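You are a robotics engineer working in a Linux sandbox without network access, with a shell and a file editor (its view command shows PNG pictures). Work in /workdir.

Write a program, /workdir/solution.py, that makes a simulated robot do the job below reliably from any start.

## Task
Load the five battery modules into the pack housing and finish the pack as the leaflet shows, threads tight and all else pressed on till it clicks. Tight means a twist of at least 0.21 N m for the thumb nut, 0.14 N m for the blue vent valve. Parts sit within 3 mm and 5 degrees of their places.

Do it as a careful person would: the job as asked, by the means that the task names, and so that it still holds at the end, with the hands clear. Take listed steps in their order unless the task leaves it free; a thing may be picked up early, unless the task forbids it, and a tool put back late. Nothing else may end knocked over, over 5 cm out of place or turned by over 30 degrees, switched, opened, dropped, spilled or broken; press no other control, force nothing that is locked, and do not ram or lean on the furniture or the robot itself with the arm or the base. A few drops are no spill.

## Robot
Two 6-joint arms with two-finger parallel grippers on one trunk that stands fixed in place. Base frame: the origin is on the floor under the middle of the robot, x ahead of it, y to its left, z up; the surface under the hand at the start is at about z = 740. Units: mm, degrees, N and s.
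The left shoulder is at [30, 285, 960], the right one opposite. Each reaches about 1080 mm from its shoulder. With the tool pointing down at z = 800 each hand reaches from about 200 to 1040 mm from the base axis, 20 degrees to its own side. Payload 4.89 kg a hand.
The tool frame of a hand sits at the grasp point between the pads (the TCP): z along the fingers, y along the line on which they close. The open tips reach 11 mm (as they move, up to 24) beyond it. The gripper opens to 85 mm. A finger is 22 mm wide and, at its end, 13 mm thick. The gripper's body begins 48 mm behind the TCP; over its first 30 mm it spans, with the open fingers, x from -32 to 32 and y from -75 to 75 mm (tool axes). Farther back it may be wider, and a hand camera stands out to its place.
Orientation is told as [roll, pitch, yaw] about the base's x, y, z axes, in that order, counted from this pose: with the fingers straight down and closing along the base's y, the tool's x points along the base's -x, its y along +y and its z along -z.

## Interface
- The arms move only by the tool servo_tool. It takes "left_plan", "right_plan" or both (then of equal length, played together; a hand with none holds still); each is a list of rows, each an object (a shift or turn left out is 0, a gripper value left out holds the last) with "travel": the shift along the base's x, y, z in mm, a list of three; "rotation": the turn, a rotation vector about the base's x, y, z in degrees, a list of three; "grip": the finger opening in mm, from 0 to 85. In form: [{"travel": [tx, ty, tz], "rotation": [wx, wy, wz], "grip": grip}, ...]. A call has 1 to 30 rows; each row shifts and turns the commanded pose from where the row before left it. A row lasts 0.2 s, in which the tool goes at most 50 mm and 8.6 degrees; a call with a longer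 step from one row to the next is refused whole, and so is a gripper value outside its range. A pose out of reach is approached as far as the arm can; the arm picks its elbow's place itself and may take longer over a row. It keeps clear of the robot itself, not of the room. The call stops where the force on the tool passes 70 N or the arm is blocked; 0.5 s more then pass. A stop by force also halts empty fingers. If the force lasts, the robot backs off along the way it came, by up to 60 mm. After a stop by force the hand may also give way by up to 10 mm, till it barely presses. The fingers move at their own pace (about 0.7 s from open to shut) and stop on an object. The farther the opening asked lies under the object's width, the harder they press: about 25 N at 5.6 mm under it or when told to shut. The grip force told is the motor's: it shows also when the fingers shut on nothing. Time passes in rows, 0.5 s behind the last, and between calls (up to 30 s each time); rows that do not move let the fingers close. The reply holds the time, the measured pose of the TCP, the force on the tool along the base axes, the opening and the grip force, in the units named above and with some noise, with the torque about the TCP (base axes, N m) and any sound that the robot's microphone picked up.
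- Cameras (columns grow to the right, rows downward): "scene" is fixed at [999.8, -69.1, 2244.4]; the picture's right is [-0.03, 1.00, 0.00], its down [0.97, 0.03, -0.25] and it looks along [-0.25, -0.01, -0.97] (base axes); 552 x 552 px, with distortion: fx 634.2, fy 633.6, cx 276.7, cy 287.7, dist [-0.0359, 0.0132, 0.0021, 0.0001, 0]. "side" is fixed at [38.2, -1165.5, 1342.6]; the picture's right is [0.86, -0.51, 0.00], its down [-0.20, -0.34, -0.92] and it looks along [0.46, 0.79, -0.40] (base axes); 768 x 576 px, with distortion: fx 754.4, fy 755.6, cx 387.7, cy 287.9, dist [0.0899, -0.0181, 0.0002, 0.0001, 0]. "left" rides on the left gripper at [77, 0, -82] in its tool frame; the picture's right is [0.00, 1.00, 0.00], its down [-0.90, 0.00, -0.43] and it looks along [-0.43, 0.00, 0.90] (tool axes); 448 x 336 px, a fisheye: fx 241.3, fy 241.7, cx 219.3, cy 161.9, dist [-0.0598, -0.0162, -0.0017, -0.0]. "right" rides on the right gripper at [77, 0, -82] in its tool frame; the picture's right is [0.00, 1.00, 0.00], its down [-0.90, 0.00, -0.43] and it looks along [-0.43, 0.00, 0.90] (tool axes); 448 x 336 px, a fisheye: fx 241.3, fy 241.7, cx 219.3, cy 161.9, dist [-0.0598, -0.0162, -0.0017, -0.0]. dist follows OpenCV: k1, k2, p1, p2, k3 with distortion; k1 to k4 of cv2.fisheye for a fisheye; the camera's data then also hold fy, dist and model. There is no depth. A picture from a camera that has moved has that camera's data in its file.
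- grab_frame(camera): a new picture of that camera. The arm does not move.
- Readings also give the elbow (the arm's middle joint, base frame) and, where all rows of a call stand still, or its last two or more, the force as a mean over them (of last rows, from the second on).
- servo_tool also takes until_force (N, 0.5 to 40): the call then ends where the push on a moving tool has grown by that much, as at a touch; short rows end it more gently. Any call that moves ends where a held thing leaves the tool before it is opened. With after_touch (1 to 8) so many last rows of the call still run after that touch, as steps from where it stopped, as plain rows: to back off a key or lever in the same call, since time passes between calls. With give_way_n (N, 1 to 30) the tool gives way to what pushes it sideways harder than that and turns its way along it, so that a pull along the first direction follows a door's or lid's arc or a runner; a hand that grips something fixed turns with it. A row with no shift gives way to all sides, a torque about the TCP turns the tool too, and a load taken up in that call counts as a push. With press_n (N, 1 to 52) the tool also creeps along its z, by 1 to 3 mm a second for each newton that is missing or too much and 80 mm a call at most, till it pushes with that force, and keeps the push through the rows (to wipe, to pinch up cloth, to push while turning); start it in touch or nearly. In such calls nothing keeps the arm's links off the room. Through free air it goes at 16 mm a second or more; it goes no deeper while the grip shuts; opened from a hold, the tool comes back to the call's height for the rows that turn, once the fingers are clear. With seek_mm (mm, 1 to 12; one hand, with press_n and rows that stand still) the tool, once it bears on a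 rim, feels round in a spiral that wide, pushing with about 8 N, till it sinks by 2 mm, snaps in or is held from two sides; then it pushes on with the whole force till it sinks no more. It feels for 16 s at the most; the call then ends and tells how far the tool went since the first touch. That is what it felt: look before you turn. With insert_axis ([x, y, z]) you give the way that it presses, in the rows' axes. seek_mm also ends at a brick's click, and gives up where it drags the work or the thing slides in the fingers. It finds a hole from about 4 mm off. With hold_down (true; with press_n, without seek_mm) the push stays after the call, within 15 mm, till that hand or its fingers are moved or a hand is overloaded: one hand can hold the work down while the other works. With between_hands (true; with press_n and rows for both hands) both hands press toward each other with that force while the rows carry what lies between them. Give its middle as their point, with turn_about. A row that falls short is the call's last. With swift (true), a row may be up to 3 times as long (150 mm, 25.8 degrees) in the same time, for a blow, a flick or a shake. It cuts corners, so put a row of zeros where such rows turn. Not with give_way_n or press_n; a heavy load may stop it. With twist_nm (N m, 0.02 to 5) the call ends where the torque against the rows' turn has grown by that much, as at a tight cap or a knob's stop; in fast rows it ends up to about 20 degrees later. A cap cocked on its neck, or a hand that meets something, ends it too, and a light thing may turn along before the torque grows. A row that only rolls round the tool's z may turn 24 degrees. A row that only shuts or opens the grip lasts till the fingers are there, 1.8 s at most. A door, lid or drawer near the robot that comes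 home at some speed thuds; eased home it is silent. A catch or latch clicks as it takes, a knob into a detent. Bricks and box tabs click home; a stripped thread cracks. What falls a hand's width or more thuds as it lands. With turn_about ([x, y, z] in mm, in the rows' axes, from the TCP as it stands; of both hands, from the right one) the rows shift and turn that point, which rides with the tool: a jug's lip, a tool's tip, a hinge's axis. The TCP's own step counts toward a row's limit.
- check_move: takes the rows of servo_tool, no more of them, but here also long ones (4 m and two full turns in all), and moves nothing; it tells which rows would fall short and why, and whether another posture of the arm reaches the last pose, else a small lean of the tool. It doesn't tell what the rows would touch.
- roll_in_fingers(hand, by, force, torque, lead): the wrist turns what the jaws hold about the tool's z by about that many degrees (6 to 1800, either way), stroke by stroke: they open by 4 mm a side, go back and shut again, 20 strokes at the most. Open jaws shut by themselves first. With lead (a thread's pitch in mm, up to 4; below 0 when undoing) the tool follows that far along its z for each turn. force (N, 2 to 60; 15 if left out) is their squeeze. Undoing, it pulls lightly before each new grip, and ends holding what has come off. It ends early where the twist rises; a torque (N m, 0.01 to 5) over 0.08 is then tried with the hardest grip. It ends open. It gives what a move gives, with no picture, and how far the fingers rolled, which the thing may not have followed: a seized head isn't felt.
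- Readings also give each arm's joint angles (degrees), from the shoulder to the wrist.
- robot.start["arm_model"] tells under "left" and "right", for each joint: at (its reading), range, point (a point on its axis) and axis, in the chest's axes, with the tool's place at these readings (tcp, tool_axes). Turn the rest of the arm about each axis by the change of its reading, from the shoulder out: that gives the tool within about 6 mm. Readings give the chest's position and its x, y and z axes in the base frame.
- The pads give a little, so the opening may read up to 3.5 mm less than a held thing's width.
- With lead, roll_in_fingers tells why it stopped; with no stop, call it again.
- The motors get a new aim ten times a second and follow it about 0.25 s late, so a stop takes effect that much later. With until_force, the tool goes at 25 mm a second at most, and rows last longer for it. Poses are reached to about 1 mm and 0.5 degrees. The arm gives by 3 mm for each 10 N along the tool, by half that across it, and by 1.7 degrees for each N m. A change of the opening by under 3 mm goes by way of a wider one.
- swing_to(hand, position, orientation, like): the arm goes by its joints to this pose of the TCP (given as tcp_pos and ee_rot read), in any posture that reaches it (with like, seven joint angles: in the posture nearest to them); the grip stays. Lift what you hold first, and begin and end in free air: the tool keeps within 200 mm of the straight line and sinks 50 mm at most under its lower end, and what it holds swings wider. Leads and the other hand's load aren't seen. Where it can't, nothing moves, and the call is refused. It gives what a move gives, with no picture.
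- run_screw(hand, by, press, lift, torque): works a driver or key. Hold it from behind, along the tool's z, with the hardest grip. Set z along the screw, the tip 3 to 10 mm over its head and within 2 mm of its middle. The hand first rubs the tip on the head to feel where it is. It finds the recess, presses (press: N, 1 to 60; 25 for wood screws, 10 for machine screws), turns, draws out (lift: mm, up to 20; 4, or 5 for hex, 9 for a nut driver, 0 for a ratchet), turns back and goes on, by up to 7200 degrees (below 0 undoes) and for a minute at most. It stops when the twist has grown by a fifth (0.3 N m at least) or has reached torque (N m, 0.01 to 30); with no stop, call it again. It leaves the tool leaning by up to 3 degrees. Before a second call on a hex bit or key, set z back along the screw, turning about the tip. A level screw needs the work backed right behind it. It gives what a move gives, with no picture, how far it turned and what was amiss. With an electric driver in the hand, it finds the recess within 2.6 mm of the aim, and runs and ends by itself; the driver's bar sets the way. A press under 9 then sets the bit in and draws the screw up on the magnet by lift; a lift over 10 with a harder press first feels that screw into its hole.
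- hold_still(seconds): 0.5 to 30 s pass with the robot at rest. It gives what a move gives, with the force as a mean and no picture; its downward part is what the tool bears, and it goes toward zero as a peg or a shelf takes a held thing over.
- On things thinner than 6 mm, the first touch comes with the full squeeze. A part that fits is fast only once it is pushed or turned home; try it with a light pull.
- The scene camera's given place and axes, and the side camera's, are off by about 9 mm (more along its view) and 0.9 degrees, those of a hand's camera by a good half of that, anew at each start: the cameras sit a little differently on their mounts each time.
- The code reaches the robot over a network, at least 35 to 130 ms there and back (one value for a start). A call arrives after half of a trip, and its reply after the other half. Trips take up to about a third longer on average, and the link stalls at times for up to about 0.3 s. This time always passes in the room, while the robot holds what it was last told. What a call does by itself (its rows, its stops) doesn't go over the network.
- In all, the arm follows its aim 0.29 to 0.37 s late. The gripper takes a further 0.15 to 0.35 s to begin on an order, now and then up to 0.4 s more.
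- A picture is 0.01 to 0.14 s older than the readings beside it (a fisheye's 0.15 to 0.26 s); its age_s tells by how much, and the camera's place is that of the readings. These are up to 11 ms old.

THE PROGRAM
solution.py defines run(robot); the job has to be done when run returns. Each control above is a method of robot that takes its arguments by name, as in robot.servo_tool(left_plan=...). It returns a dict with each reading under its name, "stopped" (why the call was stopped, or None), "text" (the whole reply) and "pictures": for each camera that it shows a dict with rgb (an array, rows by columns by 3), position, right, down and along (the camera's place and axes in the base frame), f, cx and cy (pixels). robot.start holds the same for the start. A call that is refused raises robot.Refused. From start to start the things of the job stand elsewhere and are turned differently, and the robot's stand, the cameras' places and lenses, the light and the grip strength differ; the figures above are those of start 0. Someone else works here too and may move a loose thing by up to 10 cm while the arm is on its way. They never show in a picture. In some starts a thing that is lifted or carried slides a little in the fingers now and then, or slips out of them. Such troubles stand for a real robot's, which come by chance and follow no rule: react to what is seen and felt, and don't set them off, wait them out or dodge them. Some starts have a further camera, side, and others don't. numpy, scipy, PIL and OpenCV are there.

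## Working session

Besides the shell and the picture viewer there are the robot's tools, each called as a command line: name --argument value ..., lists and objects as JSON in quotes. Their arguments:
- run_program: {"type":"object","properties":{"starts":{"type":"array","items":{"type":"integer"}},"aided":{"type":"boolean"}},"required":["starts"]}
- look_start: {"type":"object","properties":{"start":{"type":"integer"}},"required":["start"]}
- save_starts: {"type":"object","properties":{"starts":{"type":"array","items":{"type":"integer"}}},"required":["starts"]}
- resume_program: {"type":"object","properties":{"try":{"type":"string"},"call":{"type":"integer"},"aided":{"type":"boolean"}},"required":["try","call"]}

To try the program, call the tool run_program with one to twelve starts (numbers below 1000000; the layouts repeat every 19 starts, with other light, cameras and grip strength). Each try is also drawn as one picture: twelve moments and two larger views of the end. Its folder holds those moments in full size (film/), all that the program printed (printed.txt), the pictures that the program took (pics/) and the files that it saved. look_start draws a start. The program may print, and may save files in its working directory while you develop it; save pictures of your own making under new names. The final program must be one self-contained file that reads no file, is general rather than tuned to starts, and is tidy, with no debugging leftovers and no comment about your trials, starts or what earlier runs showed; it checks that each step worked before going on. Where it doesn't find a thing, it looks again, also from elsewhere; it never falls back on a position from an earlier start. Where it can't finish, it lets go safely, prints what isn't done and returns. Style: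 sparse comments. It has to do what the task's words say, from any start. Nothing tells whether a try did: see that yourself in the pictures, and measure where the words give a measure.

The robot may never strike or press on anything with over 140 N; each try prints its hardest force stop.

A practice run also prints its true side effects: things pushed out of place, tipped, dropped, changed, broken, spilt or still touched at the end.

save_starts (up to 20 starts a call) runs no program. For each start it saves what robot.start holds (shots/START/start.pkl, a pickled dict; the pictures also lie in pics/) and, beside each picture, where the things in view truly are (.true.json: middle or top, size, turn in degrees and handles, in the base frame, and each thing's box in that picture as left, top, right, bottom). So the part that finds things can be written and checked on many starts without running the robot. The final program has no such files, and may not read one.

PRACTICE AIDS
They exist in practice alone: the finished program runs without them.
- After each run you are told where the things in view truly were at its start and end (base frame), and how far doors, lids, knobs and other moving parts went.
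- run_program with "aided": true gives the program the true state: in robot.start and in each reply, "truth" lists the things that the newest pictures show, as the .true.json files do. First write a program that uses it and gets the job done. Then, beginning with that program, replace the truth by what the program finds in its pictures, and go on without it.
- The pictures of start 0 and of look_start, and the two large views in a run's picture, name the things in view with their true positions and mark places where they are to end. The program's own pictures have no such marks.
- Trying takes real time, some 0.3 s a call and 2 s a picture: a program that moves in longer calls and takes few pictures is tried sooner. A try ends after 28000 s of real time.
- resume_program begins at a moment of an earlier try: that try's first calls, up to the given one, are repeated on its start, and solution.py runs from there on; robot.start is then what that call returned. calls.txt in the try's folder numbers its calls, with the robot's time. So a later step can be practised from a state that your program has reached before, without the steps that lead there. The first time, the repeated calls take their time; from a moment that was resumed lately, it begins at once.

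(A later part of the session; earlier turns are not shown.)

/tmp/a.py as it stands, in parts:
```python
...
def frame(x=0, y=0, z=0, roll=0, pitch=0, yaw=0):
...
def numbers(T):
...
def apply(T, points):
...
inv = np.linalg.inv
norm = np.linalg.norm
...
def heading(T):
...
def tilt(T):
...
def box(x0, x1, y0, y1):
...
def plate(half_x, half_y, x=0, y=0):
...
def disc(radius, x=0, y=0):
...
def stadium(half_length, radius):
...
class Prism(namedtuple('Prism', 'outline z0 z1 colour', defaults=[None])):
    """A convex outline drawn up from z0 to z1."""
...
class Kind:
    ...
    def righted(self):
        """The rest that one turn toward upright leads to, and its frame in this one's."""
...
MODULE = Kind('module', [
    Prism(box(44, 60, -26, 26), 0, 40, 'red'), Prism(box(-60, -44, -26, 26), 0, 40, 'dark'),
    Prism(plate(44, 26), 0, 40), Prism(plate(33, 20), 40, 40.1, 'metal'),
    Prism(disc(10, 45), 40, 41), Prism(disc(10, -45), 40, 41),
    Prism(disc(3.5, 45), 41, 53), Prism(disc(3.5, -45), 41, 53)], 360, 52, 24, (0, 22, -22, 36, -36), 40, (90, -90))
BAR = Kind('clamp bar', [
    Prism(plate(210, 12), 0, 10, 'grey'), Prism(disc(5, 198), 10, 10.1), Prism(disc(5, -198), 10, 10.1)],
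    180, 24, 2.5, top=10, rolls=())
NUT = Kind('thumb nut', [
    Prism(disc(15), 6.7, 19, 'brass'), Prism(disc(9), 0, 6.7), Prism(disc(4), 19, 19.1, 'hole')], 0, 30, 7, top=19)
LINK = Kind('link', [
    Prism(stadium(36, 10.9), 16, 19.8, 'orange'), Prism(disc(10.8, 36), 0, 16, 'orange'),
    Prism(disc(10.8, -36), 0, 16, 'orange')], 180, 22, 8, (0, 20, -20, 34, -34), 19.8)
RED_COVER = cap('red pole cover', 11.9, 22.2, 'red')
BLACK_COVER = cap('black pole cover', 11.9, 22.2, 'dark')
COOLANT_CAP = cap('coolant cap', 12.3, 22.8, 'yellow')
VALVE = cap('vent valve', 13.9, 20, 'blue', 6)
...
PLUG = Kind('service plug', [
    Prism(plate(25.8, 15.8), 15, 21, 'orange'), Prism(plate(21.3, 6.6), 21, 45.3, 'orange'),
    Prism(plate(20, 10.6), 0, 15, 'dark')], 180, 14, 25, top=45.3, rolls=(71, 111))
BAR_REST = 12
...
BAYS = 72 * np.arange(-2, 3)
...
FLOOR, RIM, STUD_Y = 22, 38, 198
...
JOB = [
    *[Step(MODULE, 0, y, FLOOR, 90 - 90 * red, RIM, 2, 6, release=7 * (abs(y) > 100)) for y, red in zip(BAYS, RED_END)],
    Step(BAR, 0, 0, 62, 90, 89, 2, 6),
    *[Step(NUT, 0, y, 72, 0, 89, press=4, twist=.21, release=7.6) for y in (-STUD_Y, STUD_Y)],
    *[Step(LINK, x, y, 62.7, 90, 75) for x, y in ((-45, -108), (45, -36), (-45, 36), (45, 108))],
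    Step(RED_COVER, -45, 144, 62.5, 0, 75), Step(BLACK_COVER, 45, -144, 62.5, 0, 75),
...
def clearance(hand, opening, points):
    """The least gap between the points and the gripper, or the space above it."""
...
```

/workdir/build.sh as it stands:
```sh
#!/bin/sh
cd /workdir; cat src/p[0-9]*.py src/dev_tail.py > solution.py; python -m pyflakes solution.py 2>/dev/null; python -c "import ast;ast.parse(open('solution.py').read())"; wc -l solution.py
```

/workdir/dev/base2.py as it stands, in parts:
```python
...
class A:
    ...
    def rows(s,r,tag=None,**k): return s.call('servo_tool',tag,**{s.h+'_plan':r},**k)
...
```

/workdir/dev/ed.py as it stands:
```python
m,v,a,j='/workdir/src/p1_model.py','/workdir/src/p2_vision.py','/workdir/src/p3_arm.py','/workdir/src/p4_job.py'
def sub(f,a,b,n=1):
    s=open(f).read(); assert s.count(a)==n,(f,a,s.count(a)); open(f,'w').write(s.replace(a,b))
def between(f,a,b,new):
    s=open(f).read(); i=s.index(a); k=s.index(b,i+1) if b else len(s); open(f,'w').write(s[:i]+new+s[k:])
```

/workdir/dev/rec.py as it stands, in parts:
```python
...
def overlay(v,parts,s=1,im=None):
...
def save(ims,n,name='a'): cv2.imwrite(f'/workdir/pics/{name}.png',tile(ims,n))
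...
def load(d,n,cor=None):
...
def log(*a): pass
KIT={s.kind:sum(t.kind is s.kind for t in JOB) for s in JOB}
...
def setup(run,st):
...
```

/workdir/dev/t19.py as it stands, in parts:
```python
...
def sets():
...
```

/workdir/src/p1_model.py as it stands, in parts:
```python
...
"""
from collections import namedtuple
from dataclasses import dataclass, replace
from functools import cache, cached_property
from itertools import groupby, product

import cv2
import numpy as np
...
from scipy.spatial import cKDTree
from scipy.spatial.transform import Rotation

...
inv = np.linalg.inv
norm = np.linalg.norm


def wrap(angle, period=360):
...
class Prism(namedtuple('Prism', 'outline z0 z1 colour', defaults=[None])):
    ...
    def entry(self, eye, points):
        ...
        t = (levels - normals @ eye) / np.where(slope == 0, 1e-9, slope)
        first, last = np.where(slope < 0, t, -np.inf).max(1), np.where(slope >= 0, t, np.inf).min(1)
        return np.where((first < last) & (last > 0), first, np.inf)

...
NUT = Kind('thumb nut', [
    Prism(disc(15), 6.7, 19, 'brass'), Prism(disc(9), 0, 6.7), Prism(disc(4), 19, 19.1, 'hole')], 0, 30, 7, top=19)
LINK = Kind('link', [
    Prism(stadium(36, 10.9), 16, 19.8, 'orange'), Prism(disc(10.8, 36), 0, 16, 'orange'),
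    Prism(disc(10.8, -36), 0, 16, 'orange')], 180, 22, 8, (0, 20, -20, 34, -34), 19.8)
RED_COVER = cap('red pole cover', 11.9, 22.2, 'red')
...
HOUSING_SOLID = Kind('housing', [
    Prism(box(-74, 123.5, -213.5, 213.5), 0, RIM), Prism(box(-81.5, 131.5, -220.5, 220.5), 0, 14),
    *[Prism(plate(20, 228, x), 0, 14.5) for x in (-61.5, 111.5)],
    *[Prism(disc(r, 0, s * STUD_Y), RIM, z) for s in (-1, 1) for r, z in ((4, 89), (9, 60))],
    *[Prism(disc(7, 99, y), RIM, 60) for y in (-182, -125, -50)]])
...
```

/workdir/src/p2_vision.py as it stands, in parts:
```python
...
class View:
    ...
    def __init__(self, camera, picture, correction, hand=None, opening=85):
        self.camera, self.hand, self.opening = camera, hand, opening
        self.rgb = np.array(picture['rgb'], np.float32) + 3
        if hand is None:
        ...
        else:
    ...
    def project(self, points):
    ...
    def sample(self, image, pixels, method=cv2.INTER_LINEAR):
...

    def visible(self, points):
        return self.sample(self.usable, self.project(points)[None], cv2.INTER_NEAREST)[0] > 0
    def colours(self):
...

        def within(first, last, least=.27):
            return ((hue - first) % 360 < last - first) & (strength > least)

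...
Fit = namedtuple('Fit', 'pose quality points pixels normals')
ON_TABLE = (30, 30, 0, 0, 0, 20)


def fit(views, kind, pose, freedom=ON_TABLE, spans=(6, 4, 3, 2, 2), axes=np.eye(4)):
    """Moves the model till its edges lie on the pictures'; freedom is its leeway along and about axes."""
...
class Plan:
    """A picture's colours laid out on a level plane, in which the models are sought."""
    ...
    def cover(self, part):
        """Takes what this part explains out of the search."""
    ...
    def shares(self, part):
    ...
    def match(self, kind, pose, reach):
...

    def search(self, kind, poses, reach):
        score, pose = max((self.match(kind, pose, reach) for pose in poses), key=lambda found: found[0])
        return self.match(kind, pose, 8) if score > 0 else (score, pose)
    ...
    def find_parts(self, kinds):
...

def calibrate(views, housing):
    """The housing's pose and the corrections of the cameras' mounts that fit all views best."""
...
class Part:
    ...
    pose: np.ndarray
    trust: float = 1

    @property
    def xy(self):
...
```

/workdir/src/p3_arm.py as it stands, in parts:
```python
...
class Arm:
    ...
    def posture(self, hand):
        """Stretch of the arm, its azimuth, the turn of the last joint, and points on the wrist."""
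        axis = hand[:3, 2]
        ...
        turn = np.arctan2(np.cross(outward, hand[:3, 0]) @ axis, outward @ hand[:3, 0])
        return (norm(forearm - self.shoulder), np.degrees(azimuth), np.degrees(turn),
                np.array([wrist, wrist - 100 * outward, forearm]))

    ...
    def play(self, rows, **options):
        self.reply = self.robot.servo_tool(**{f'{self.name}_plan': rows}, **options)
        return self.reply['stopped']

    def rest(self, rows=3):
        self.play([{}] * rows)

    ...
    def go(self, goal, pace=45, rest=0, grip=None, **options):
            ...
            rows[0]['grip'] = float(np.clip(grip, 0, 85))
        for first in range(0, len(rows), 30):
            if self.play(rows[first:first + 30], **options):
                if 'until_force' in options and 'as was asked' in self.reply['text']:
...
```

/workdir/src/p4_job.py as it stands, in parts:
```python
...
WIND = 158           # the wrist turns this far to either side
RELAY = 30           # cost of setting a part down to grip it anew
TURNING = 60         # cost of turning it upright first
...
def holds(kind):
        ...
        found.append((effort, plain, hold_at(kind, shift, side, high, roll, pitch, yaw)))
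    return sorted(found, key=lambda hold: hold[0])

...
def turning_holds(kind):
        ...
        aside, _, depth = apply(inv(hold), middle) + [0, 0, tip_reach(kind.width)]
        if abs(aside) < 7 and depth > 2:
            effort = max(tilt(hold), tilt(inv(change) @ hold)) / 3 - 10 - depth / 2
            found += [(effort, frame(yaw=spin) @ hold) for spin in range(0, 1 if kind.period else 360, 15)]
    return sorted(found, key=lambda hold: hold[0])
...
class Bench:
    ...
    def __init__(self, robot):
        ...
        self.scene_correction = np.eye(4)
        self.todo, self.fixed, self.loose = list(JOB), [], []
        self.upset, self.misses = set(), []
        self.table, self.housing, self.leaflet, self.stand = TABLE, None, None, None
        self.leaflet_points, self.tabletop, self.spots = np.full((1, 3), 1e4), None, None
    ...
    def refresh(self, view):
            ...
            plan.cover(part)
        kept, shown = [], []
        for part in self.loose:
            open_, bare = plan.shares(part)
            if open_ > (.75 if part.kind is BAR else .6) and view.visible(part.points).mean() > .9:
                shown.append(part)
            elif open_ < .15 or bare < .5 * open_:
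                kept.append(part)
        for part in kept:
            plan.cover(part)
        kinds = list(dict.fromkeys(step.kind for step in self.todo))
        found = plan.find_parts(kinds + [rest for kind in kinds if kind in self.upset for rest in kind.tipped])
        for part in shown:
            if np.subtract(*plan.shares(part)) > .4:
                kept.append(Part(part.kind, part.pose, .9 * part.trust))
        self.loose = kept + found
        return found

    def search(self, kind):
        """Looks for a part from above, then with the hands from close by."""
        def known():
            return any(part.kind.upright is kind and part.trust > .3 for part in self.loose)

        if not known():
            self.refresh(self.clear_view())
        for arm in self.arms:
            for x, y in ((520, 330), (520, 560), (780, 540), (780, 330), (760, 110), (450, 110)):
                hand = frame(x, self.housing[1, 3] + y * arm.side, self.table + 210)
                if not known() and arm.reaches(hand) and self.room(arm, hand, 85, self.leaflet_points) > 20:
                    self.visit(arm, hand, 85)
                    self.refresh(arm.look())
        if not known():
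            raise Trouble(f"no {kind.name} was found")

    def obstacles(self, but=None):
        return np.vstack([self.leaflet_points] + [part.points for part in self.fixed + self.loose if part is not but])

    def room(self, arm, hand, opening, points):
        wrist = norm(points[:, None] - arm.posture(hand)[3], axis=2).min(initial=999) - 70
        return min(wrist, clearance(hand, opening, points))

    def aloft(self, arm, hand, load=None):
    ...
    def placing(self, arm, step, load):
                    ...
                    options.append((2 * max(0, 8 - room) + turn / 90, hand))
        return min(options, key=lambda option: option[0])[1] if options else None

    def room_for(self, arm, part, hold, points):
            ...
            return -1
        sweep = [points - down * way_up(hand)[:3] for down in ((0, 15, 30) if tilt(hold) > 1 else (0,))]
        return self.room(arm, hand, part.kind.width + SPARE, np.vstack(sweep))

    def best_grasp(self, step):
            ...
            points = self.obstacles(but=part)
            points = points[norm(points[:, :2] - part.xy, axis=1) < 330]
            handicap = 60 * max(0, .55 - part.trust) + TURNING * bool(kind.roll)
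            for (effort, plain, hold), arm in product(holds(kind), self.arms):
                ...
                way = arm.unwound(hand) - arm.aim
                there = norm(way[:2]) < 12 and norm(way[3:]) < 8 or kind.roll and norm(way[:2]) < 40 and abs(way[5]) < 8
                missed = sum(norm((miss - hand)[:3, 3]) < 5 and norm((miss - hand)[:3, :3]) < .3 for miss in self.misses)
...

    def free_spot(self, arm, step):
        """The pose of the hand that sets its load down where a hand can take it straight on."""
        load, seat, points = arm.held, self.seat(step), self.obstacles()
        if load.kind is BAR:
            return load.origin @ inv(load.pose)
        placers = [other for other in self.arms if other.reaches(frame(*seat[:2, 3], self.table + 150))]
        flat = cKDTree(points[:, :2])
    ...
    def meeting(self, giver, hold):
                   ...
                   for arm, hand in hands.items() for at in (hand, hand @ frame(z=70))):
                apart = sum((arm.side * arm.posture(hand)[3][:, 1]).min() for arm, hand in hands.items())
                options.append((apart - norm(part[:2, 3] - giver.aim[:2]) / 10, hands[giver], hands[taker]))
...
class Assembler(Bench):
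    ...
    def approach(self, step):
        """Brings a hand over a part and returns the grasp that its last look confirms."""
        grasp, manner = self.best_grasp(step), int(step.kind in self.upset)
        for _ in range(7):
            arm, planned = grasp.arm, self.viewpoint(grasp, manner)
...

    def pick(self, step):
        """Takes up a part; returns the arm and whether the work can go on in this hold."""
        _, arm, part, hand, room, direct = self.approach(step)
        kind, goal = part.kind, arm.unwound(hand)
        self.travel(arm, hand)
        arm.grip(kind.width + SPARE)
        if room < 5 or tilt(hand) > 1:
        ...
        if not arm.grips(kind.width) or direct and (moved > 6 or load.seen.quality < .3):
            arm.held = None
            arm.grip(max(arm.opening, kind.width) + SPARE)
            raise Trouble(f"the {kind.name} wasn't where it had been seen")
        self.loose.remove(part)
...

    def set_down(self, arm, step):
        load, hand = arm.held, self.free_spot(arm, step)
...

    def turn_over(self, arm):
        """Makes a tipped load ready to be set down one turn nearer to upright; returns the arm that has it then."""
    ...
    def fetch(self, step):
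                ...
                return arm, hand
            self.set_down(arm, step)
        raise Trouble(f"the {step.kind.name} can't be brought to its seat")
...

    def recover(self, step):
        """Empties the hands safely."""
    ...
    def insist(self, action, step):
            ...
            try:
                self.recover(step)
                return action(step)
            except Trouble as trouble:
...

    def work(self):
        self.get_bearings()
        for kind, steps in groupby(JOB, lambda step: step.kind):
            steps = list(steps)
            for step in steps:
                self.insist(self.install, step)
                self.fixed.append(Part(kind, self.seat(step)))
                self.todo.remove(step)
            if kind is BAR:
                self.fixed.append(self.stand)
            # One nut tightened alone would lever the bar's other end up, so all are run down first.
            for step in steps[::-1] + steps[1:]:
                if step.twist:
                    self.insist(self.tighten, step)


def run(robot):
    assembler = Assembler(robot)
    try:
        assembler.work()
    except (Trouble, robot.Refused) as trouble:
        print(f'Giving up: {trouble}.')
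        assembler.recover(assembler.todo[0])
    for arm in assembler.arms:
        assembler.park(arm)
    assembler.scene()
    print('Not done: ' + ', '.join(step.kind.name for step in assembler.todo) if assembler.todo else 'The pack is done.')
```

View /workdir/pics/a.png

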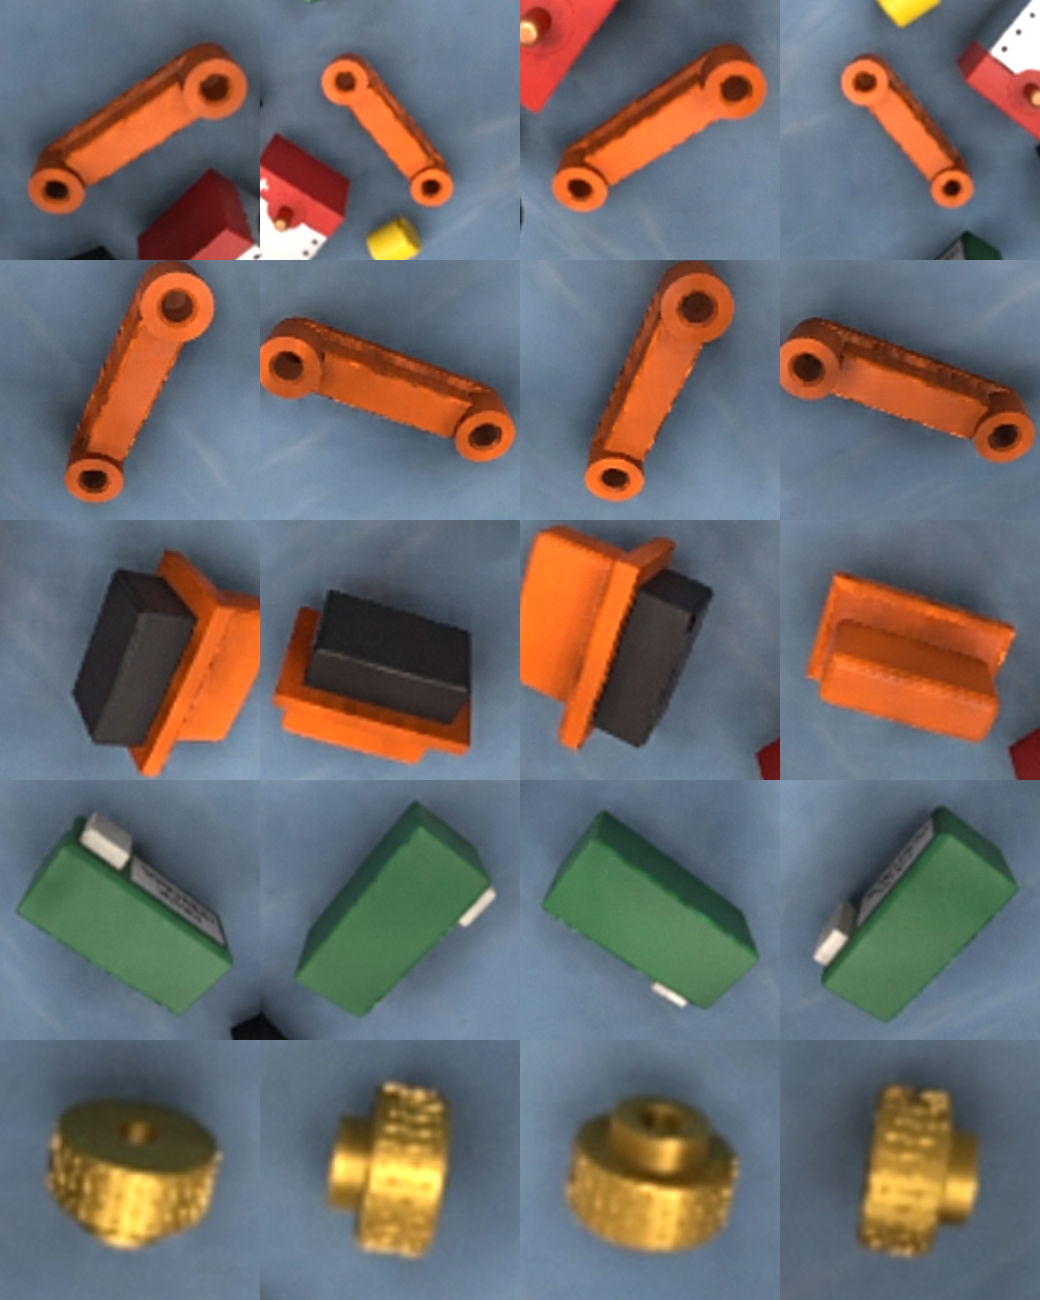

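```bash
cd /workdir/dev; python - <<'E'
from ed import *
sub(m,"""    Prism(disc(15), 6.7, 19, 'brass'), Prism(disc(9), 0, 6.7), Prism(disc(4), 19, 19.1, 'hole')], 0, 30, 7, top=19)""",
"""    Prism(disc(15), 6.7, 19, 'brass'), Prism(disc(9), 0, 6.7, 'brass'),
    Prism(disc(4), 19, 19.1, 'hole'), Prism(disc(4), -.1, 0, 'hole')], 0, 30, 7, top=19)""")
sub(m,"""    Prism(stadium(36, 10.9), 16, 19.8, 'orange'), Prism(disc(10.8, 36), 0, 16, 'orange'),
    Prism(disc(10.8, -36), 0, 16, 'orange')], 180,""","""    Prism(stadium(36, 10.9), 16, 19.8, 'orange'), Prism(plate(26, 7.5), 3, 16, 'orange'),
    *[Prism(disc(10.8, x), 0, 16, 'orange') for x in (-36, 36)],
    *[Prism(disc(5.3, x), -.1, 0, 'hole') for x in (-36, 36)]], 180,""")
sub(v,"""    def visible(self, points):""","""    def hollows(self, kind, pose):
        \"\"\"How much darker than their rims the model's holes are that face the camera, less what marks a hole.\"\"\"
        total, eye = 0, apply(inv(pose @ kind.lie), self.eye)
        for prism in kind.prisms:
            if prism.colour == 'hole':
                middle = prism.points.mean(0)
                facing = np.sign(middle[2] - kind.upright.top / 2) * (eye - middle)[2] / norm(eye - middle)
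                rings = apply(pose @ kind.lie, [middle + scale * (prism.points - middle) for scale in (.6, 1.4)])
                if facing > .3 and self.visible(rings[1]).all():
                    inner, outer = np.log(self.sample(self.rgb, self.project(rings)).sum(2)).mean(1)
                    total += facing * np.clip(outer - inner - .1, -.1, .1)
        return total

    def visible(self, points):""")
E
cat > t21.py <<'E'
from rec import *
from t19 import sets
from t15 import views_after
KN={s.kind.name:s.kind for s in JOB}
def cases():
    out=[]
    for run,st,name,roll,pose,ns in sets():
        if name=='service plug' and st==24: roll,pose=111,[705,-228,740,0,0,0]
        elif name=='service plug' and roll: roll=111
        out.append((run,st,KN[name],roll,pose,ns))
    out+=[(21,1,NUT,180,[815,577,740,0,0,0],[18,19,20]),(21,1,LINK,90,[521,-343,740,0,0,-124],[37,38,39]),(21,1,VALVE,180,[878,-440,740,0,0,0],[60,61,62]),
      (21,1,RED_COVER,90,[910,331,740,0,0,-27],[73,74,75]),(21,1,COOLANT_CAP,90,[741,258,740,0,0,123],[77,78,79]),(21,5,BLACK_COVER,90,[752,-310,740,0,0,-81],[24,25,26])]
    return out
def hypos(views,kind,xy,table):
    plans=[Plan(v,table) for v in views]; out=[]
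    for rest in (kind,*kind.tipped):
        poses=[frame(*xy,table,yaw=yaw) for yaw in range(0,rest.period or 1,12)]
        score,pose=max((p.search(rest,poses,kind.length/2+10) for p in plans[:2]),key=lambda f:f[0])
        for flip in range(0,rest.period or 1,90 if not kind.period else 180):
            f=fit(views,rest,pose@frame(yaw=flip),(4,4,0,0,0,8*bool(rest.period)),(8,6,4,3,2,2))
            sc=np.mean([p.match(rest,f.pose,2)[0] for p in plans]); h=np.mean([v.hollows(rest,f.pose) for v in views])
            out.append((rest.roll,round(heading(f.pose)),round(f.quality,2),len(f.points),round(float(sc),2),round(float(h),3),f.pose[:2,3].round().tolist()))
    return out
def one(c):
    run,st,kind,roll,pose,ns=c
    d,H,cor=setup(run,st); V=[load(d,n,cor) for n in ns]; t=time.time()
    o=hypos(V,kind,np.add(pose[:2],[3,-3]),H[2,3]); return o,time.time()-t
if __name__=='__main__':
    from multiprocessing import Pool
    C=cases(); R=Pool(os.cpu_count()).map(one,C) if 0 else [one(c) for c in C]
    for c,(o,t) in zip(C,R):
        o=sorted(o,key=lambda h:-(h[2]*h[4]+3*h[5]))
        print('OK ' if o[0][0]==c[3] else 'BAD',c[2].name[:9],c[3],round(c[4][5]),f'{t:.0f}s',*[h[:6] for h in o[:3]])
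E
python t21.py | sed 's/np.float64//g; s/np.float32//g'; nproc
```

```text
OK  black pol 0 165 3s (0, 0, 0.91, 179, 0.86, 0.0) (90, -117, 0.4, 79, 0.83, 0.011) (90, 152, 0.37, 73, 0.82, 0.01)
OK  black pol 90 -75 3s (90, -74, 0.71, 144, 0.86, 0.008) (90, 105, 0.58, 117, 0.86, 0.0) (90, 15, 0.31, 62, 0.83, 0.008)
OK  service p 0 127 3s (0, 126, 0.64, 127, 0.91, 0.0) (71, 37, 0.23, 57, 0.59, 0.0) (71, -143, 0.19, 47, 0.59, 0.0)
OK  service p 111 -53 3s (111, -53, 0.88, 183, 0.83, 0.0) (71, -34, 0.12, 31, 0.64, 0.0) (0, 26, 0.15, 30, 0.4, 0.0)
OK  controlle 0 -86 6s (0, -86, 0.62, 324, 0.83, 0.0) (0, 94, 0.45, 230, 0.74, 0.0) (90, -175, 0.3, 128, 0.38, 0.0)
OK  thumb nut 0 135 5s (0, 0, 0.9, 168, 0.88, 0.083) (180, 0, 0.36, 68, 0.85, 0.083) (90, -34, 0.26, 57, 0.74, -0.002)
OK  red pole  0 0 4s (0, 0, 0.91, 178, 0.91, 0.0) (90, 50, 0.32, 64, 0.79, 0.004) (90, -128, 0.28, 57, 0.78, 0.002)
OK  red pole  90 60 3s (90, 60, 0.77, 117, 0.86, -0.015) (90, -121, 0.61, 95, 0.8, -0.001) (90, 148, 0.41, 58, 0.87, 0.0)
OK  vent valv 0 0 3s (0, 0, 0.92, 128, 0.93, 0.0) (90, 56, 0.36, 53, 0.87, -0.015) (90, -122, 0.34, 51, 0.88, -0.014)
OK  vent valv 90 -120 3s (90, -120, 0.59, 88, 0.91, -0.001) (90, 62, 0.51, 70, 0.92, 0.0) (0, 0, 0.26, 36, 0.9, 0.0)
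OK  link 180 33 5s (180, 33, 0.58, 307, 0.89, 0.167) (0, 33, 0.42, 152, 0.83, 0.0) (90, -146, 0.31, 133, 0.82, 0.008)
OK  link 0 154 4s (0, 155, 0.86, 318, 0.9, 0.0) (90, -25, 0.25, 108, 0.85, 0.0) (90, 155, 0.25, 108, 0.84, -0.01)
OK  link 0 168 4s (0, 168, 0.85, 231, 0.9, 0.0) (90, -12, 0.34, 113, 0.83, -0.011) (90, 168, 0.32, 99, 0.86, -0.02)
OK  black pol 0 165 3s (0, 0, 0.89, 174, 0.85, 0.0) (90, -132, 0.39, 79, 0.83, 0.01) (90, 139, 0.37, 76, 0.83, 0.01)
OK  black pol 90 -135 3s (90, -136, 0.79, 161, 0.86, 0.01) (90, 45, 0.58, 117, 0.87, 0.01) (90, -47, 0.38, 77, 0.84, 0.011)
OK  service p 111 0 4s (111, -18, 0.19, 39, 0.44, 0.0) (71, 14, 0.13, 32, 0.4, 0.0) (71, -162, 0.12, 28, 0.18, 0.0)
OK  controlle 0 -163 6s (0, -163, 0.64, 333, 0.85, 0.0) (0, 17, 0.43, 225, 0.76, 0.0) (90, -75, 0.32, 139, 0.38, 0.0)
OK  controlle -90 -163 6s (-90, -163, 0.52, 226, 0.81, 0.0) (90, 17, 0.47, 202, 0.82, 0.0) (90, -163, 0.39, 166, 0.75, 0.0)
OK  coolant c 0 90 4s (0, 0, 0.72, 149, 0.95, 0.0) (90, 150, 0.33, 68, 0.83, -0.003) (90, -32, 0.33, 70, 0.83, -0.008)
OK  coolant c 90 90 4s (90, 90, 0.88, 187, 0.87, -0.001) (90, -90, 0.69, 145, 0.78, -0.001) (0, 0, 0.24, 49, 0.9, 0.0)
OK  thumb nut 0 135 4s (0, 0, 0.77, 141, 0.88, 0.088) (180, 0, 0.38, 69, 0.85, 0.088) (90, -29, 0.28, 60, 0.74, -0.011)
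OK  thumb nut 90 45 4s (90, 84, 0.29, 63, 0.74, -0.005) (90, 8, 0.25, 55, 0.78, 0.0) (90, -176, 0.21, 47, 0.79, -0.003)
OK  red pole  0 90 3s (0, 0, 0.87, 172, 0.92, 0.0) (90, -131, 0.34, 68, 0.8, 0.003) (90, 51, 0.33, 68, 0.79, 0.004)
OK  red pole  90 60 4s (90, 61, 0.75, 148, 0.83, -0.011) (90, -118, 0.58, 118, 0.82, -0.005) (0, 0, 0.37, 72, 0.87, 0.0)
OK  link 180 2 5s (180, 2, 0.68, 363, 0.87, 0.175) (90, 2, 0.39, 170, 0.81, 0.009) (90, -178, 0.37, 163, 0.81, 0.011)
OK  link 0 34 4s (0, 34, 0.9, 331, 0.88, 0.0) (90, 34, 0.33, 142, 0.83, 0.006) (90, -146, 0.31, 136, 0.82, -0.005)
OK  link 180 -2 4s (180, -2, 0.83, 448, 0.87, 0.184) (0, -2, 0.39, 158, 0.84, 0.0) (90, -2, 0.37, 160, 0.82, 0.0)
OK  thumb nut 180 0 4s (180, 0, 0.64, 88, 0.9, 0.092) (0, 0, 0.4, 55, 0.84, 0.092) (90, 124, 0.38, 63, 0.82, 0.0)
OK  link 90 -124 4s (90, -124, 0.63, 200, 0.82, 0.0) (90, 56, 0.41, 139, 0.76, 0.0) (0, 56, 0.26, 76, 0.77, 0.0)
OK  vent valv 180 0 3s (180, 0, 0.81, 133, 0.91, 0.092) (0, 0, 0.38, 53, 0.96, 0.0) (90, -179, 0.27, 38, 0.89, 0.0)
BAD red pole  90 -27 3s (0, 0, 0.55, 64, 0.35, 0.0) (90, 152, 0.51, 56, 0.32, 0.0) (180, 0, 0.16, 21, 0.31, 0.029)
OK  coolant c 90 123 3s (90, 123, 0.85, 127, 0.83, 0.0) (90, -58, 0.72, 118, 0.73, 0.0) (90, -149, 0.35, 52, 0.82, 0.0)
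OK  black pol 90 -81 3s (90, -83, 0.66, 104, 0.81, 0.011) (90, 98, 0.59, 86, 0.8, 0.01) (90, 6, 0.44, 71, 0.82, 0.011)
2
```

```bash
cd /workdir/dev; python - <<'E'
from ed import *
between(v,"    def hollows(self","    def visible(self","")
sub(v,"""def calibrate(views, housing):""","""def identify(views, part, others):
    \"\"\"The rest and pose of a part that fit several views best.\"\"\"
    kind, level, found = part.kind.upright, part.pose[2, 3], []
    plans = [Plan(view, level) for view in views]
    for plan, other in product(plans, others):
        plan.cover(other)
    for rest in (kind, *kind.tipped):
        for yaw in range(0, rest.period or 1, 30):
            poses = [frame(*part.xy, level, yaw=yaw + turn) for turn in ((-10, 0, 10) if rest.period else (0,))]
            score, pose = max((plan.search(rest, poses, kind.length / 2 + 15) for plan in plans), key=first)
            if score > .45:
                result = fit(views, rest, pose, (4, 4, 0, 0, 0, 10 * bool(rest.period)), (8, 6, 4, 3, 2, 2))
                found.append((result.quality, Part(rest, result.pose, .3 + .7 * result.quality)))
    quality, part = max(found, key=first, default=(0, None))
    return part if quality > .3 else None


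def calibrate(views, housing):""")
sub(v,"""        score, pose = max((self.match(kind, pose, reach) for pose in poses), key=lambda found: found[0])""",
"""        score, pose = max((self.match(kind, pose, reach) for pose in poses), key=first)""")
sub(m,"""from itertools import groupby, product
""","""from itertools import groupby, product
from operator import itemgetter
""")
sub(m,"""norm = np.linalg.norm
""","""norm = np.linalg.norm
first = itemgetter(0)
""")
sub(m,"""        first, last = np.where(slope < 0, t, -np.inf).max(1), np.where(slope >= 0, t, np.inf).min(1)
        return np.where((first < last) & (last > 0), first, np.inf)""","""        near, far = np.where(slope < 0, t, -np.inf).max(1), np.where(slope >= 0, t, np.inf).min(1)
        return np.where((near < far) & (far > 0), near, np.inf)""")
sub(v,"""        def within(first, last, least=.27):
            return ((hue - first) % 360 < last - first) & (strength > least)""","""        def within(low, high, least=.27):
            return ((hue - low) % 360 < high - low) & (strength > least)""")
sub(a,"""        for first in range(0, len(rows), 30):
            if self.play(rows[first:first + 30], **options):""","""        for begin in range(0, len(rows), 30):
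            if self.play(rows[begin:begin + 30], **options):""")
sub(j,"key=lambda hold: hold[0])","key=first)",2)
sub(j,"key=lambda option: option[0])","key=first)",2)
sub(v,"""    trust: float = 1
""","""    trust: float = 1
    sure: bool = True        # it rests as its kind says
""")
E
cat > t21b.py <<'E'
from t21 import *
for run,st,kind,roll,pose,ns in cases():
    if len(sys.argv)>1 and sys.argv[1] not in kind.name: continue
    d,H,cor=setup(run,st); V=[load(d,n,cor) for n in ns]; t=time.time()
    p=identify(V,Part(kind,frame(pose[0]+3,pose[1]-3,H[2,3])),[])
    print('OK ' if p and p.kind.roll==roll else 'BAD',kind.name,roll,np.round(pose)[[0,1,5]],p and (p.kind.roll,round(float(p.trust-.3)/.7,2),numbers(p.pose)[[0,1,5]].round()),f'{time.time()-t:.0f}s')
E
python t21b.py
```

```text
OK  black pole cover 0 [770.  20. 165.] (0, 0.91, array([770.,  20.,   0.])) 7s
OK  black pole cover 90 [790. -20. -75.] (90, 0.73, array([793., -19., -75.])) 6s
OK  service plug 0 [ 630. -480.  127.] (0, 0.65, array([ 630., -481.,  126.])) 10s
OK  service plug 111 [ 630. -480.  -53.] (111, 0.88, array([ 638., -491.,  -53.])) 8s
OK  controller 0 [770. 140. -86.] (0, 0.63, array([771., 139., -86.])) 12s
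OK  thumb nut 0 [810.  40. 135.] (0, 0.9, array([811.,  42.,   0.])) 7s
OK  red pole cover 0 [790. -80.   0.] (0, 0.91, array([789., -80.,   0.])) 7s
OK  red pole cover 90 [770. -80.  60.] (90, 0.78, array([773., -82.,  60.])) 6s
OK  vent valve 0 [ 550. -460.    0.] (0, 0.92, array([ 549., -460.,    0.])) 5s
OK  vent valve 90 [ 550. -460. -120.] (90, 0.6, array([ 548., -458., -120.])) 5s
OK  link 180 [ 798. -413.   33.] (180, 0.59, array([ 798., -413.,   33.])) 12s
OK  link 0 [ 778. -510.  154.] (0, 0.86, array([ 779., -511.,  -25.])) 12s
OK  link 0 [ 786. -539.  168.] (0, 0.85, array([ 787., -540.,  168.])) 7s
OK  black pole cover 0 [ 750. -240.  165.] (0, 0.89, array([ 749., -240.,    0.])) 8s
OK  black pole cover 90 [ 750. -240. -135.] (90, 0.79, array([ 754., -245., -135.])) 8s
BAD service plug 111 [ 705 -228    0] None 12s
OK  controller 0 [ 610.  540. -163.] (0, 0.64, array([ 611.,  541., -163.])) 12s
OK  controller -90 [ 610.  540. -163.] (-90, 0.53, array([ 609.,  540., -163.])) 17s
OK  coolant cap 0 [770. 480.  90.] (0, 0.72, array([771., 478.,   0.])) 6s
OK  coolant cap 90 [770. 460.  90.] (90, 0.9, array([767., 459.,  91.])) 6s
OK  thumb nut 0 [810. 320. 135.] (0, 0.77, array([810., 321.,   0.])) 7s
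OK  thumb nut 90 [810. 320.  45.] (90, 0.52, array([809., 319.,  46.])) 6s
OK  red pole cover 0 [830. 120.  90.] (0, 0.87, array([831., 119.,   0.])) 6s
OK  red pole cover 90 [830. 140.  60.] (90, 0.76, array([827., 140.,  60.])) 7s
OK  link 180 [709. 498.   2.] (180, 0.67, array([709., 498.,   2.])) 10s
OK  link 0 [ 668. -342.   34.] (0, 0.9, array([ 668., -341.,   34.])) 9s
OK  link 180 [ 551. -374.   -2.] (180, 0.83, array([ 550., -371.,   -2.])) 11s
OK  thumb nut 180 [815 577   0] (180, 0.64, array([815., 577.,   0.])) 5s
OK  link 90 [ 521 -343 -124] (90, 0.65, array([ 521., -343., -124.])) 6s
OK  vent valve 180 [ 878 -440    0] (180, 0.81, array([ 878., -440.,    0.])) 4s
BAD red pole cover 90 [910 331 -27] (0, 0.55, array([910., 331.,   0.])) 4s
OK  coolant cap 90 [741 258 123] (90, 0.85, array([741., 258., 122.])) 4s
OK  black pole cover 90 [ 752 -310  -81] (90, 0.68, array([ 752., -310.,  -79.])) 4s
```

```bash
cd /workdir/dev; python - <<'E'
from ed import *
sub(v,"            if score > .45:\n                result = fit(views, rest","            if score > .3:\n                result = fit(views, rest")
E
cat > t22.py <<'E'
from t21 import *
ims=[]
for run,st,kind,xy,ns in ((22,24,PLUG,(720,-228),[27,28,29,30]),(21,1,RED_COVER,(910,331),[73,74,75,77])):
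    d,H,cor=setup(run,st); V=[load(d,n,cor) for n in ns]
    p=identify(V,Part(kind,frame(*xy,H[2,3])),[]); print(p and (p.kind.roll,p.trust,numbers(p.pose)))
    ims+=[overlay(v,[(p.kind,p.pose)] if p else [(kind,frame(*xy,H[2,3]))]) for v in V]
save(ims,4)
E
python t22.py
```

```text
None
(0, 0.6370370370370371, array([910.16, 331.02, 739.79,   0.  ,   0.  ,   0.  ]))
```

View /workdir/pics/a.png

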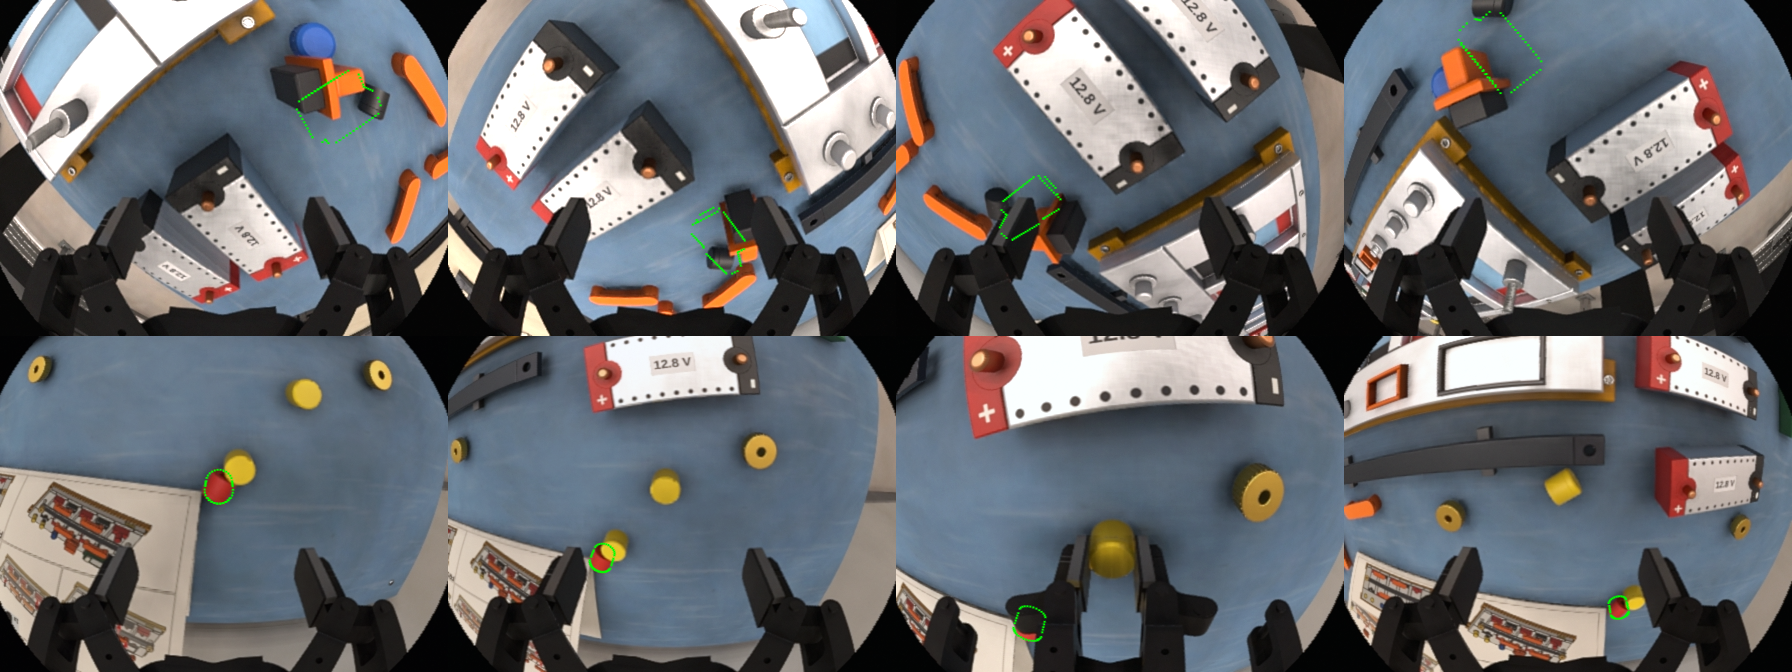

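```bash
cd /workdir/dev; python - <<'E'
from ed import *
sub(v,"""    sure: bool = True        # it rests as its kind says
""","")
between(v,"def identify(views","def calibrate(",'''def identify(views, part, others, table):
    """The part in the rest and pose that fit several views best, or None."""
    kind, found = part.kind.upright, []
    plans = [Plan(view, table) for view in views]
    for plan, other in product(plans, others):
        plan.cover(other)
    for rest in (kind, *kind.tipped):
        turns = range(-15, 15, 3) if kind is BAR else (-10, 0, 10) if rest.period else (0,)
        freedom = (4, 4, 8, 0, 2, 4) if kind is BAR else (4, 4, 0, 0, 0, 10 * bool(rest.period))
        for yaw in range(0, rest.period or 1, 30):
            poses = [frame(*part.xy, table + BAR_REST / 2 * (kind is BAR), yaw=yaw + turn) for turn in turns]
            score, pose = max((plan.search(rest, poses, min(kind.length / 2, 60) + 15) for plan in plans), key=first)
            if score > .3:
                result = fit(views, rest, pose, freedom, (8, 6, 4, 3, 2, 2), pose)
                found.append((result.quality, Part(rest, result.pose, .3 + .7 * result.quality)))
    quality, part = max(found, key=first, default=(0, None))
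    return part if quality > .3 else None


''')
sub(v,"""    def search(self, kind, poses, reach):""","""    def strays(self, kind, known):
        \"\"\"A part of this kind for each patch of its colour that nothing known explains.\"\"\"
        open_ = self.open.copy()
        for part in known:
            self.cover(part)
        blobs = self.blobs(kind.prisms[0].colour, 2000 if kind is BAR else 150)
        self.open = open_
        return [Part(kind, frame(*middle, self.table), STRAY) for middle, _ in blobs]

    def search(self, kind, poses, reach):""")
sub(v,"""ON_TABLE = (30, 30, 0, 0, 0, 20)
""","""ON_TABLE = (30, 30, 0, 0, 0, 20)
STRAY = .35          # trust in a mere patch of colour
""")
sub(m,"""    Prism(box(-74, 123.5, -213.5, 213.5), 0, RIM), Prism(box(-81.5, 131.5, -220.5, 220.5), 0, 14),
""","""    Prism(box(-74, 123.5, -213.5, 213.5), 0, RIM), Prism(box(-81.5, 131.5, -220.5, 220.5), 0, 14),
    *[Prism(plate(61, 8, 0, y + 36), FLOOR, RIM) for y in BAYS[:-1]],
""")
sub(a,"""and points on the wrist.""","""and points on wrist and forearm.""")
sub(a,"""        return (norm(forearm - self.shoulder), np.degrees(azimuth), np.degrees(turn),
                np.array([wrist, wrist - 100 * outward, forearm]))""","""        span = self.shoulder - forearm
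        links = [wrist, wrist - 100 * outward, forearm, forearm + .15 * span, forearm + .3 * span]
        return norm(span), np.degrees(azimuth), np.degrees(turn), np.array(links)""")
sub(a,"""        self.reply = self.robot.servo_tool(**{f'{self.name}_plan': rows}, **options)
""","""        try:
            self.reply = self.robot.servo_tool(**{f'{self.name}_plan': rows}, **options)
        except self.robot.Refused as refusal:
            raise Trouble(refusal) from refusal
""")
sub(j,"""        if abs(aside) < 7 and depth > 2:
            effort = max(tilt(hold), tilt(inv(change) @ hold)) / 3 - 10 - depth / 2
""","""        lean = max(tilt(hold), tilt(inv(change) @ hold))
        if abs(aside) < 7 and depth > 2 and lean < MOST_LEAN:
            effort = lean / 3 - 10 - depth / 2
""")
sub(j,"""RELAY = 30 ""","""MOST_LEAN = 60       # of a hand whose wrist stays off the table
RELAY = 30 """)
sub(j,"""        self.upset, self.misses = set(), []
""","""        self.upset, self.blanks, self.misses = set(), [], []
""")
between(j,"        kept, shown = [], []","    def search(self, kind):",'''        kept, shown = [], []
        for part in self.loose:
            open_, bare = plan.shares(part)
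            if (part.kind.upright not in self.upset and open_ > (.75 if part.kind is BAR else .6)
                    and view.visible(part.points).mean() > .9):
                shown.append(part)
            elif bare < max(.3, .5 * open_):
                kept.append(part)
        for part in kept:
            plan.cover(part)
        wanted = Counter(step.kind for step in self.todo)
        for kind in self.upset & (wanted - Counter(part.kind.upright for part in kept)).keys():
            for part in plan.strays(kind, shown):
                if all(norm(part.xy - blank) > 15 for blank in self.blanks):
                    kept.append(part)
                    plan.cover(part)
        found = plan.find_parts([kind for kind in wanted if kind not in self.upset])
        for part in shown:
            if np.subtract(*plan.shares(part)) > .4:
                kept.append(Part(part.kind, part.pose, .9 * part.trust))
        self.loose = kept + found
        return found

    def inspect(self, part):
        """Looks at a part from all sides and notes how it rests, or that it isn't there."""
        def viewpoints(arm):
            azimuth = arm.posture(frame(*part.xy, self.table))[1]
            hands = [self.aloft(arm, frame(*part.xy, self.table, yaw=azimuth + turn)) for turn in range(-150, 151, 60)]
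            return [hand for hand in hands if arm.reaches(hand) and self.room(arm, hand, 85, self.leaflet_points) > 15]

        arm, views = max(self.arms, key=lambda arm: (len(viewpoints(arm)), -norm(arm.aim[:2] - part.xy))), []
        for hand in sorted(viewpoints(arm), key=lambda hand: arm.unwound(hand)[5], reverse=bool(arm.turn > 0)):
            self.visit(arm, hand, 85)
            views.append(arm.look())
            arm.trim()
        self.loose.remove(part)
        others = [self.leaflet, *self.fixed, *(other for other in self.loose if other.trust != STRAY)]
        seen = identify(views, part, others, self.table) if views else None
        log('INSPECT', part.kind.name, part.trust, part.xy, len(views), seen and (seen.kind.roll, round(seen.trust, 2), numbers(seen.pose).round(1).tolist()))
        if seen:
            self.loose.append(seen)
        else:
            self.blanks.append(part.xy)
        return seen

''')
sub(m,"from collections import namedtuple","from collections import Counter, namedtuple")
sub(j,"""            points = points[norm(points[:, :2] - part.xy, axis=1) < 330]
""","")
sub(j,"""        sweep = [points - down * way_up(hand)[:3] for down in ((0, 15, 30) if tilt(hold) > 1 else (0,))]
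        return self.room(arm, hand, part.kind.width + SPARE, np.vstack(sweep))""","""        near = points[norm(points[:, :2] - part.xy, axis=1) < 150]
        sweep = [near - rise * way_up(hand)[:3] for rise in (15, 30) if tilt(hold) > 1]
        return self.room(arm, hand, part.kind.width + SPARE, np.vstack([points, *sweep]))""")
sub(j,"""        wrist = norm(points[:, None] - arm.posture(hand)[3], axis=2).min(initial=999) - 70
        return min(wrist, clearance(hand, opening, points))""","""        near = points[cdist(points, hand[None, :3, 3])[:, 0] < 330]
        return min(cdist(points, arm.posture(hand)[3]).min() - 70, clearance(hand, opening, near))""")
sub(m,"from scipy.spatial.transform","from scipy.spatial.distance import cdist\nfrom scipy.spatial.transform")
sub(j," or kind.roll and norm(way[:2]) < 40 and abs(way[5]) < 8","")
sub(j,"""(arm.side * arm.posture(hand)[3][:, 1]).min()""","""(arm.side * arm.posture(hand)[3][:3, 1]).min()""")
sub(j,"""    def free_spot(self, arm, step):
        \"\"\"The pose of the hand that sets its load down where a hand can take it straight on.\"\"\"
        load, seat, points = arm.held, self.seat(step), self.obstacles()
        if load.kind is BAR:
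            return load.origin @ inv(load.pose)
""","""    def free_spot(self, arm):
        \"\"\"The pose of the hand that sets its load down where a hand can take it straight on.\"\"\"
        load, seat, points = arm.held, self.seat(self.todo[0]), self.obstacles()
        if load.kind is BAR:
            return load.origin @ inv(load.pose)
""")
sub(j,"""        grasp, manner = self.best_grasp(step), int(step.kind in self.upset)
""","""        grasp, manner = self.best_grasp(step), 0
""")
sub(j,"""    def pick(self, step):
        \"\"\"Takes up a part; returns the arm and whether the work can go on in this hold.\"\"\"
        _, arm, part, hand, room, direct = self.approach(step)
        kind, goal = part.kind, arm.unwound(hand)
        self.travel(arm, hand)
""","""    def examine(self, step):
        \"\"\"Returns a grasp on a part that may have tipped, once it has been seen from all sides.\"\"\"
        seen = None
        for _ in range(12):
            self.search(step.kind)
            strays = [part for part in self.loose if part.kind is step.kind and part.trust == STRAY]
            grasp = None if strays else self.best_grasp(step)
            if grasp and grasp.part is seen:
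                return grasp
            seen = self.inspect(grasp.part if grasp else strays[0])
        raise Trouble(f"the {step.kind.name} wasn't made out")

    def pick(self, step):
        \"\"\"Takes up a part; returns the arm and whether the work can go on in this hold.\"\"\"
        _, arm, part, hand, room, direct = self.examine(step) if step.kind in self.upset else self.approach(step)
        kind, goal = part.kind, arm.unwound(hand)
        self.visit(arm, hand)
""")
between(j,"    def set_down(self","    def turn_over(",'''    def set_down(self, arm):
        """Sets the load down by feel, elsewhere if it meets something on the way."""
        load, force = arm.held, 6 if arm.held.kind.upright in (MODULE, BAR) else 4
        for tries_left in (2, 1, 0):
            hand = self.free_spot(arm)
            self.visit(arm, hand)
            goal = arm.unwound(hand)
            if not arm.go(goal + 14 * UP, pace=5, rest=1, until_force=force):
                arm.go(goal - 8 * UP, pace=2.5, until_force=force)
                break
            if tries_left:
                self.spots = self.spots[norm(self.spots - (hand @ load.pose)[:2, 3], axis=1) > 70]
        self.let_go(arm, SPARE + 4)
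        self.loose.append(Part(load.kind, hand @ load.pose, .6))

''')
sub(j,"self.set_down(arm, step)","self.set_down(arm)",2)
sub(j,"def recover(self, step):","def recover(self):")
sub(j,"""                    arm.held = None
                    self.travel(arm, arm.pose, 85)
""","""                    self.upset.add(arm.held.kind.upright)
                    arm.held, self.blanks = None, []
                    self.travel(arm, arm.pose, 85)
""")
sub(j,"                self.recover(step)\n","                self.recover()\n")
between(j,"    def work(self):",None,'''    def work(self):
        self.get_bearings()
        for kind, steps in groupby(JOB, lambda step: step.kind):
            steps = list(steps)
            for step in steps:
                self.insist(self.install, step)
                self.fixed.append(Part(kind, self.seat(step)))
                self.todo.remove(step)
            if kind is BAR:
                self.fixed.append(self.stand)
            # One nut tightened alone would lever the bar's other end up, so all are run down first.
            if steps[0].twist:
                for step in steps[::-1] + steps[1:]:
                    self.insist(self.tighten, step)
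                self.slack.remove(kind)


def run(robot):
    assembler = Assembler(robot)
    for action in (assembler.work, assembler.recover, assembler.clear_view):
        try:
            action()
        except (Trouble, robot.Refused) as trouble:
            print(f'Giving up: {trouble}.')
    left = [f'fit a {step.kind.name}' for step in assembler.todo] + [f'tighten {kind.name}s' for kind in assembler.slack]
    print('Not done: ' + ', '.join(left) + '.' if left else 'The pack is done.')
''')
sub(j,"""        self.todo, self.fixed, self.loose = list(JOB), [], []
""","""        self.todo, self.slack, self.fixed, self.loose = list(JOB), [NUT, VALVE], [], []
""")
E
cd ..; ./build.sh; cd dev; python - <<'E'
from rec import *
for k in KIT:
    for r in k.tipped:
        h=turning_holds(r); print(k.name,r.roll,len(h),[ (round(e,1),round(tilt(x)),round(tilt(inv(r.righted[1])@x))) for e,x in h[:1]+h[-1:]])
E
```

```text
1584 solution.py
module 90 2 [(0, 12, 90), (0, 12, 90)]
module -90 2 [(0, 12, 90), (0, 12, 90)]
thumb nut 90 8 [(3.3, 44, 46), (7.9, 60, 30)]
thumb nut 180 96 [(3.7, 48, 42), (6.9, 60, 33)]
link 90 2 [(0, 12, 90), (0, 12, 90)]
link 180 2 [(0, 12, 90), (0, 12, 90)]
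red pole cover 90 8 [(3.8, 44, 46), (8.0, 60, 30)]
red pole cover 180 96 [(4.4, 48, 42), (7.9, 60, 33)]
black pole cover 90 8 [(3.8, 44, 46), (8.0, 60, 30)]
black pole cover 180 96 [(4.4, 48, 42), (7.9, 60, 33)]
coolant cap 90 8 [(3.5, 44, 46), (7.8, 60, 30)]
coolant cap 180 96 [(4.1, 48, 42), (7.6, 60, 33)]
vent valve 90 8 [(3.5, 44, 46), (8.0, 60, 30)]
vent valve 180 96 [(4.0, 48, 42), (7.3, 60, 33)]
controller 90 8 [(1.6, 48, 42), (5.0, 60, 30)]
controller -90 8 [(1.6, 48, 42), (5.0, 60, 30)]
controller 180 9 [(0.4, 44, 46), (5.0, 60, 30)]
service plug 71 19 [(-3.0, 36, 35), (5.0, 60, 11)]
service plug 111 0 []
```

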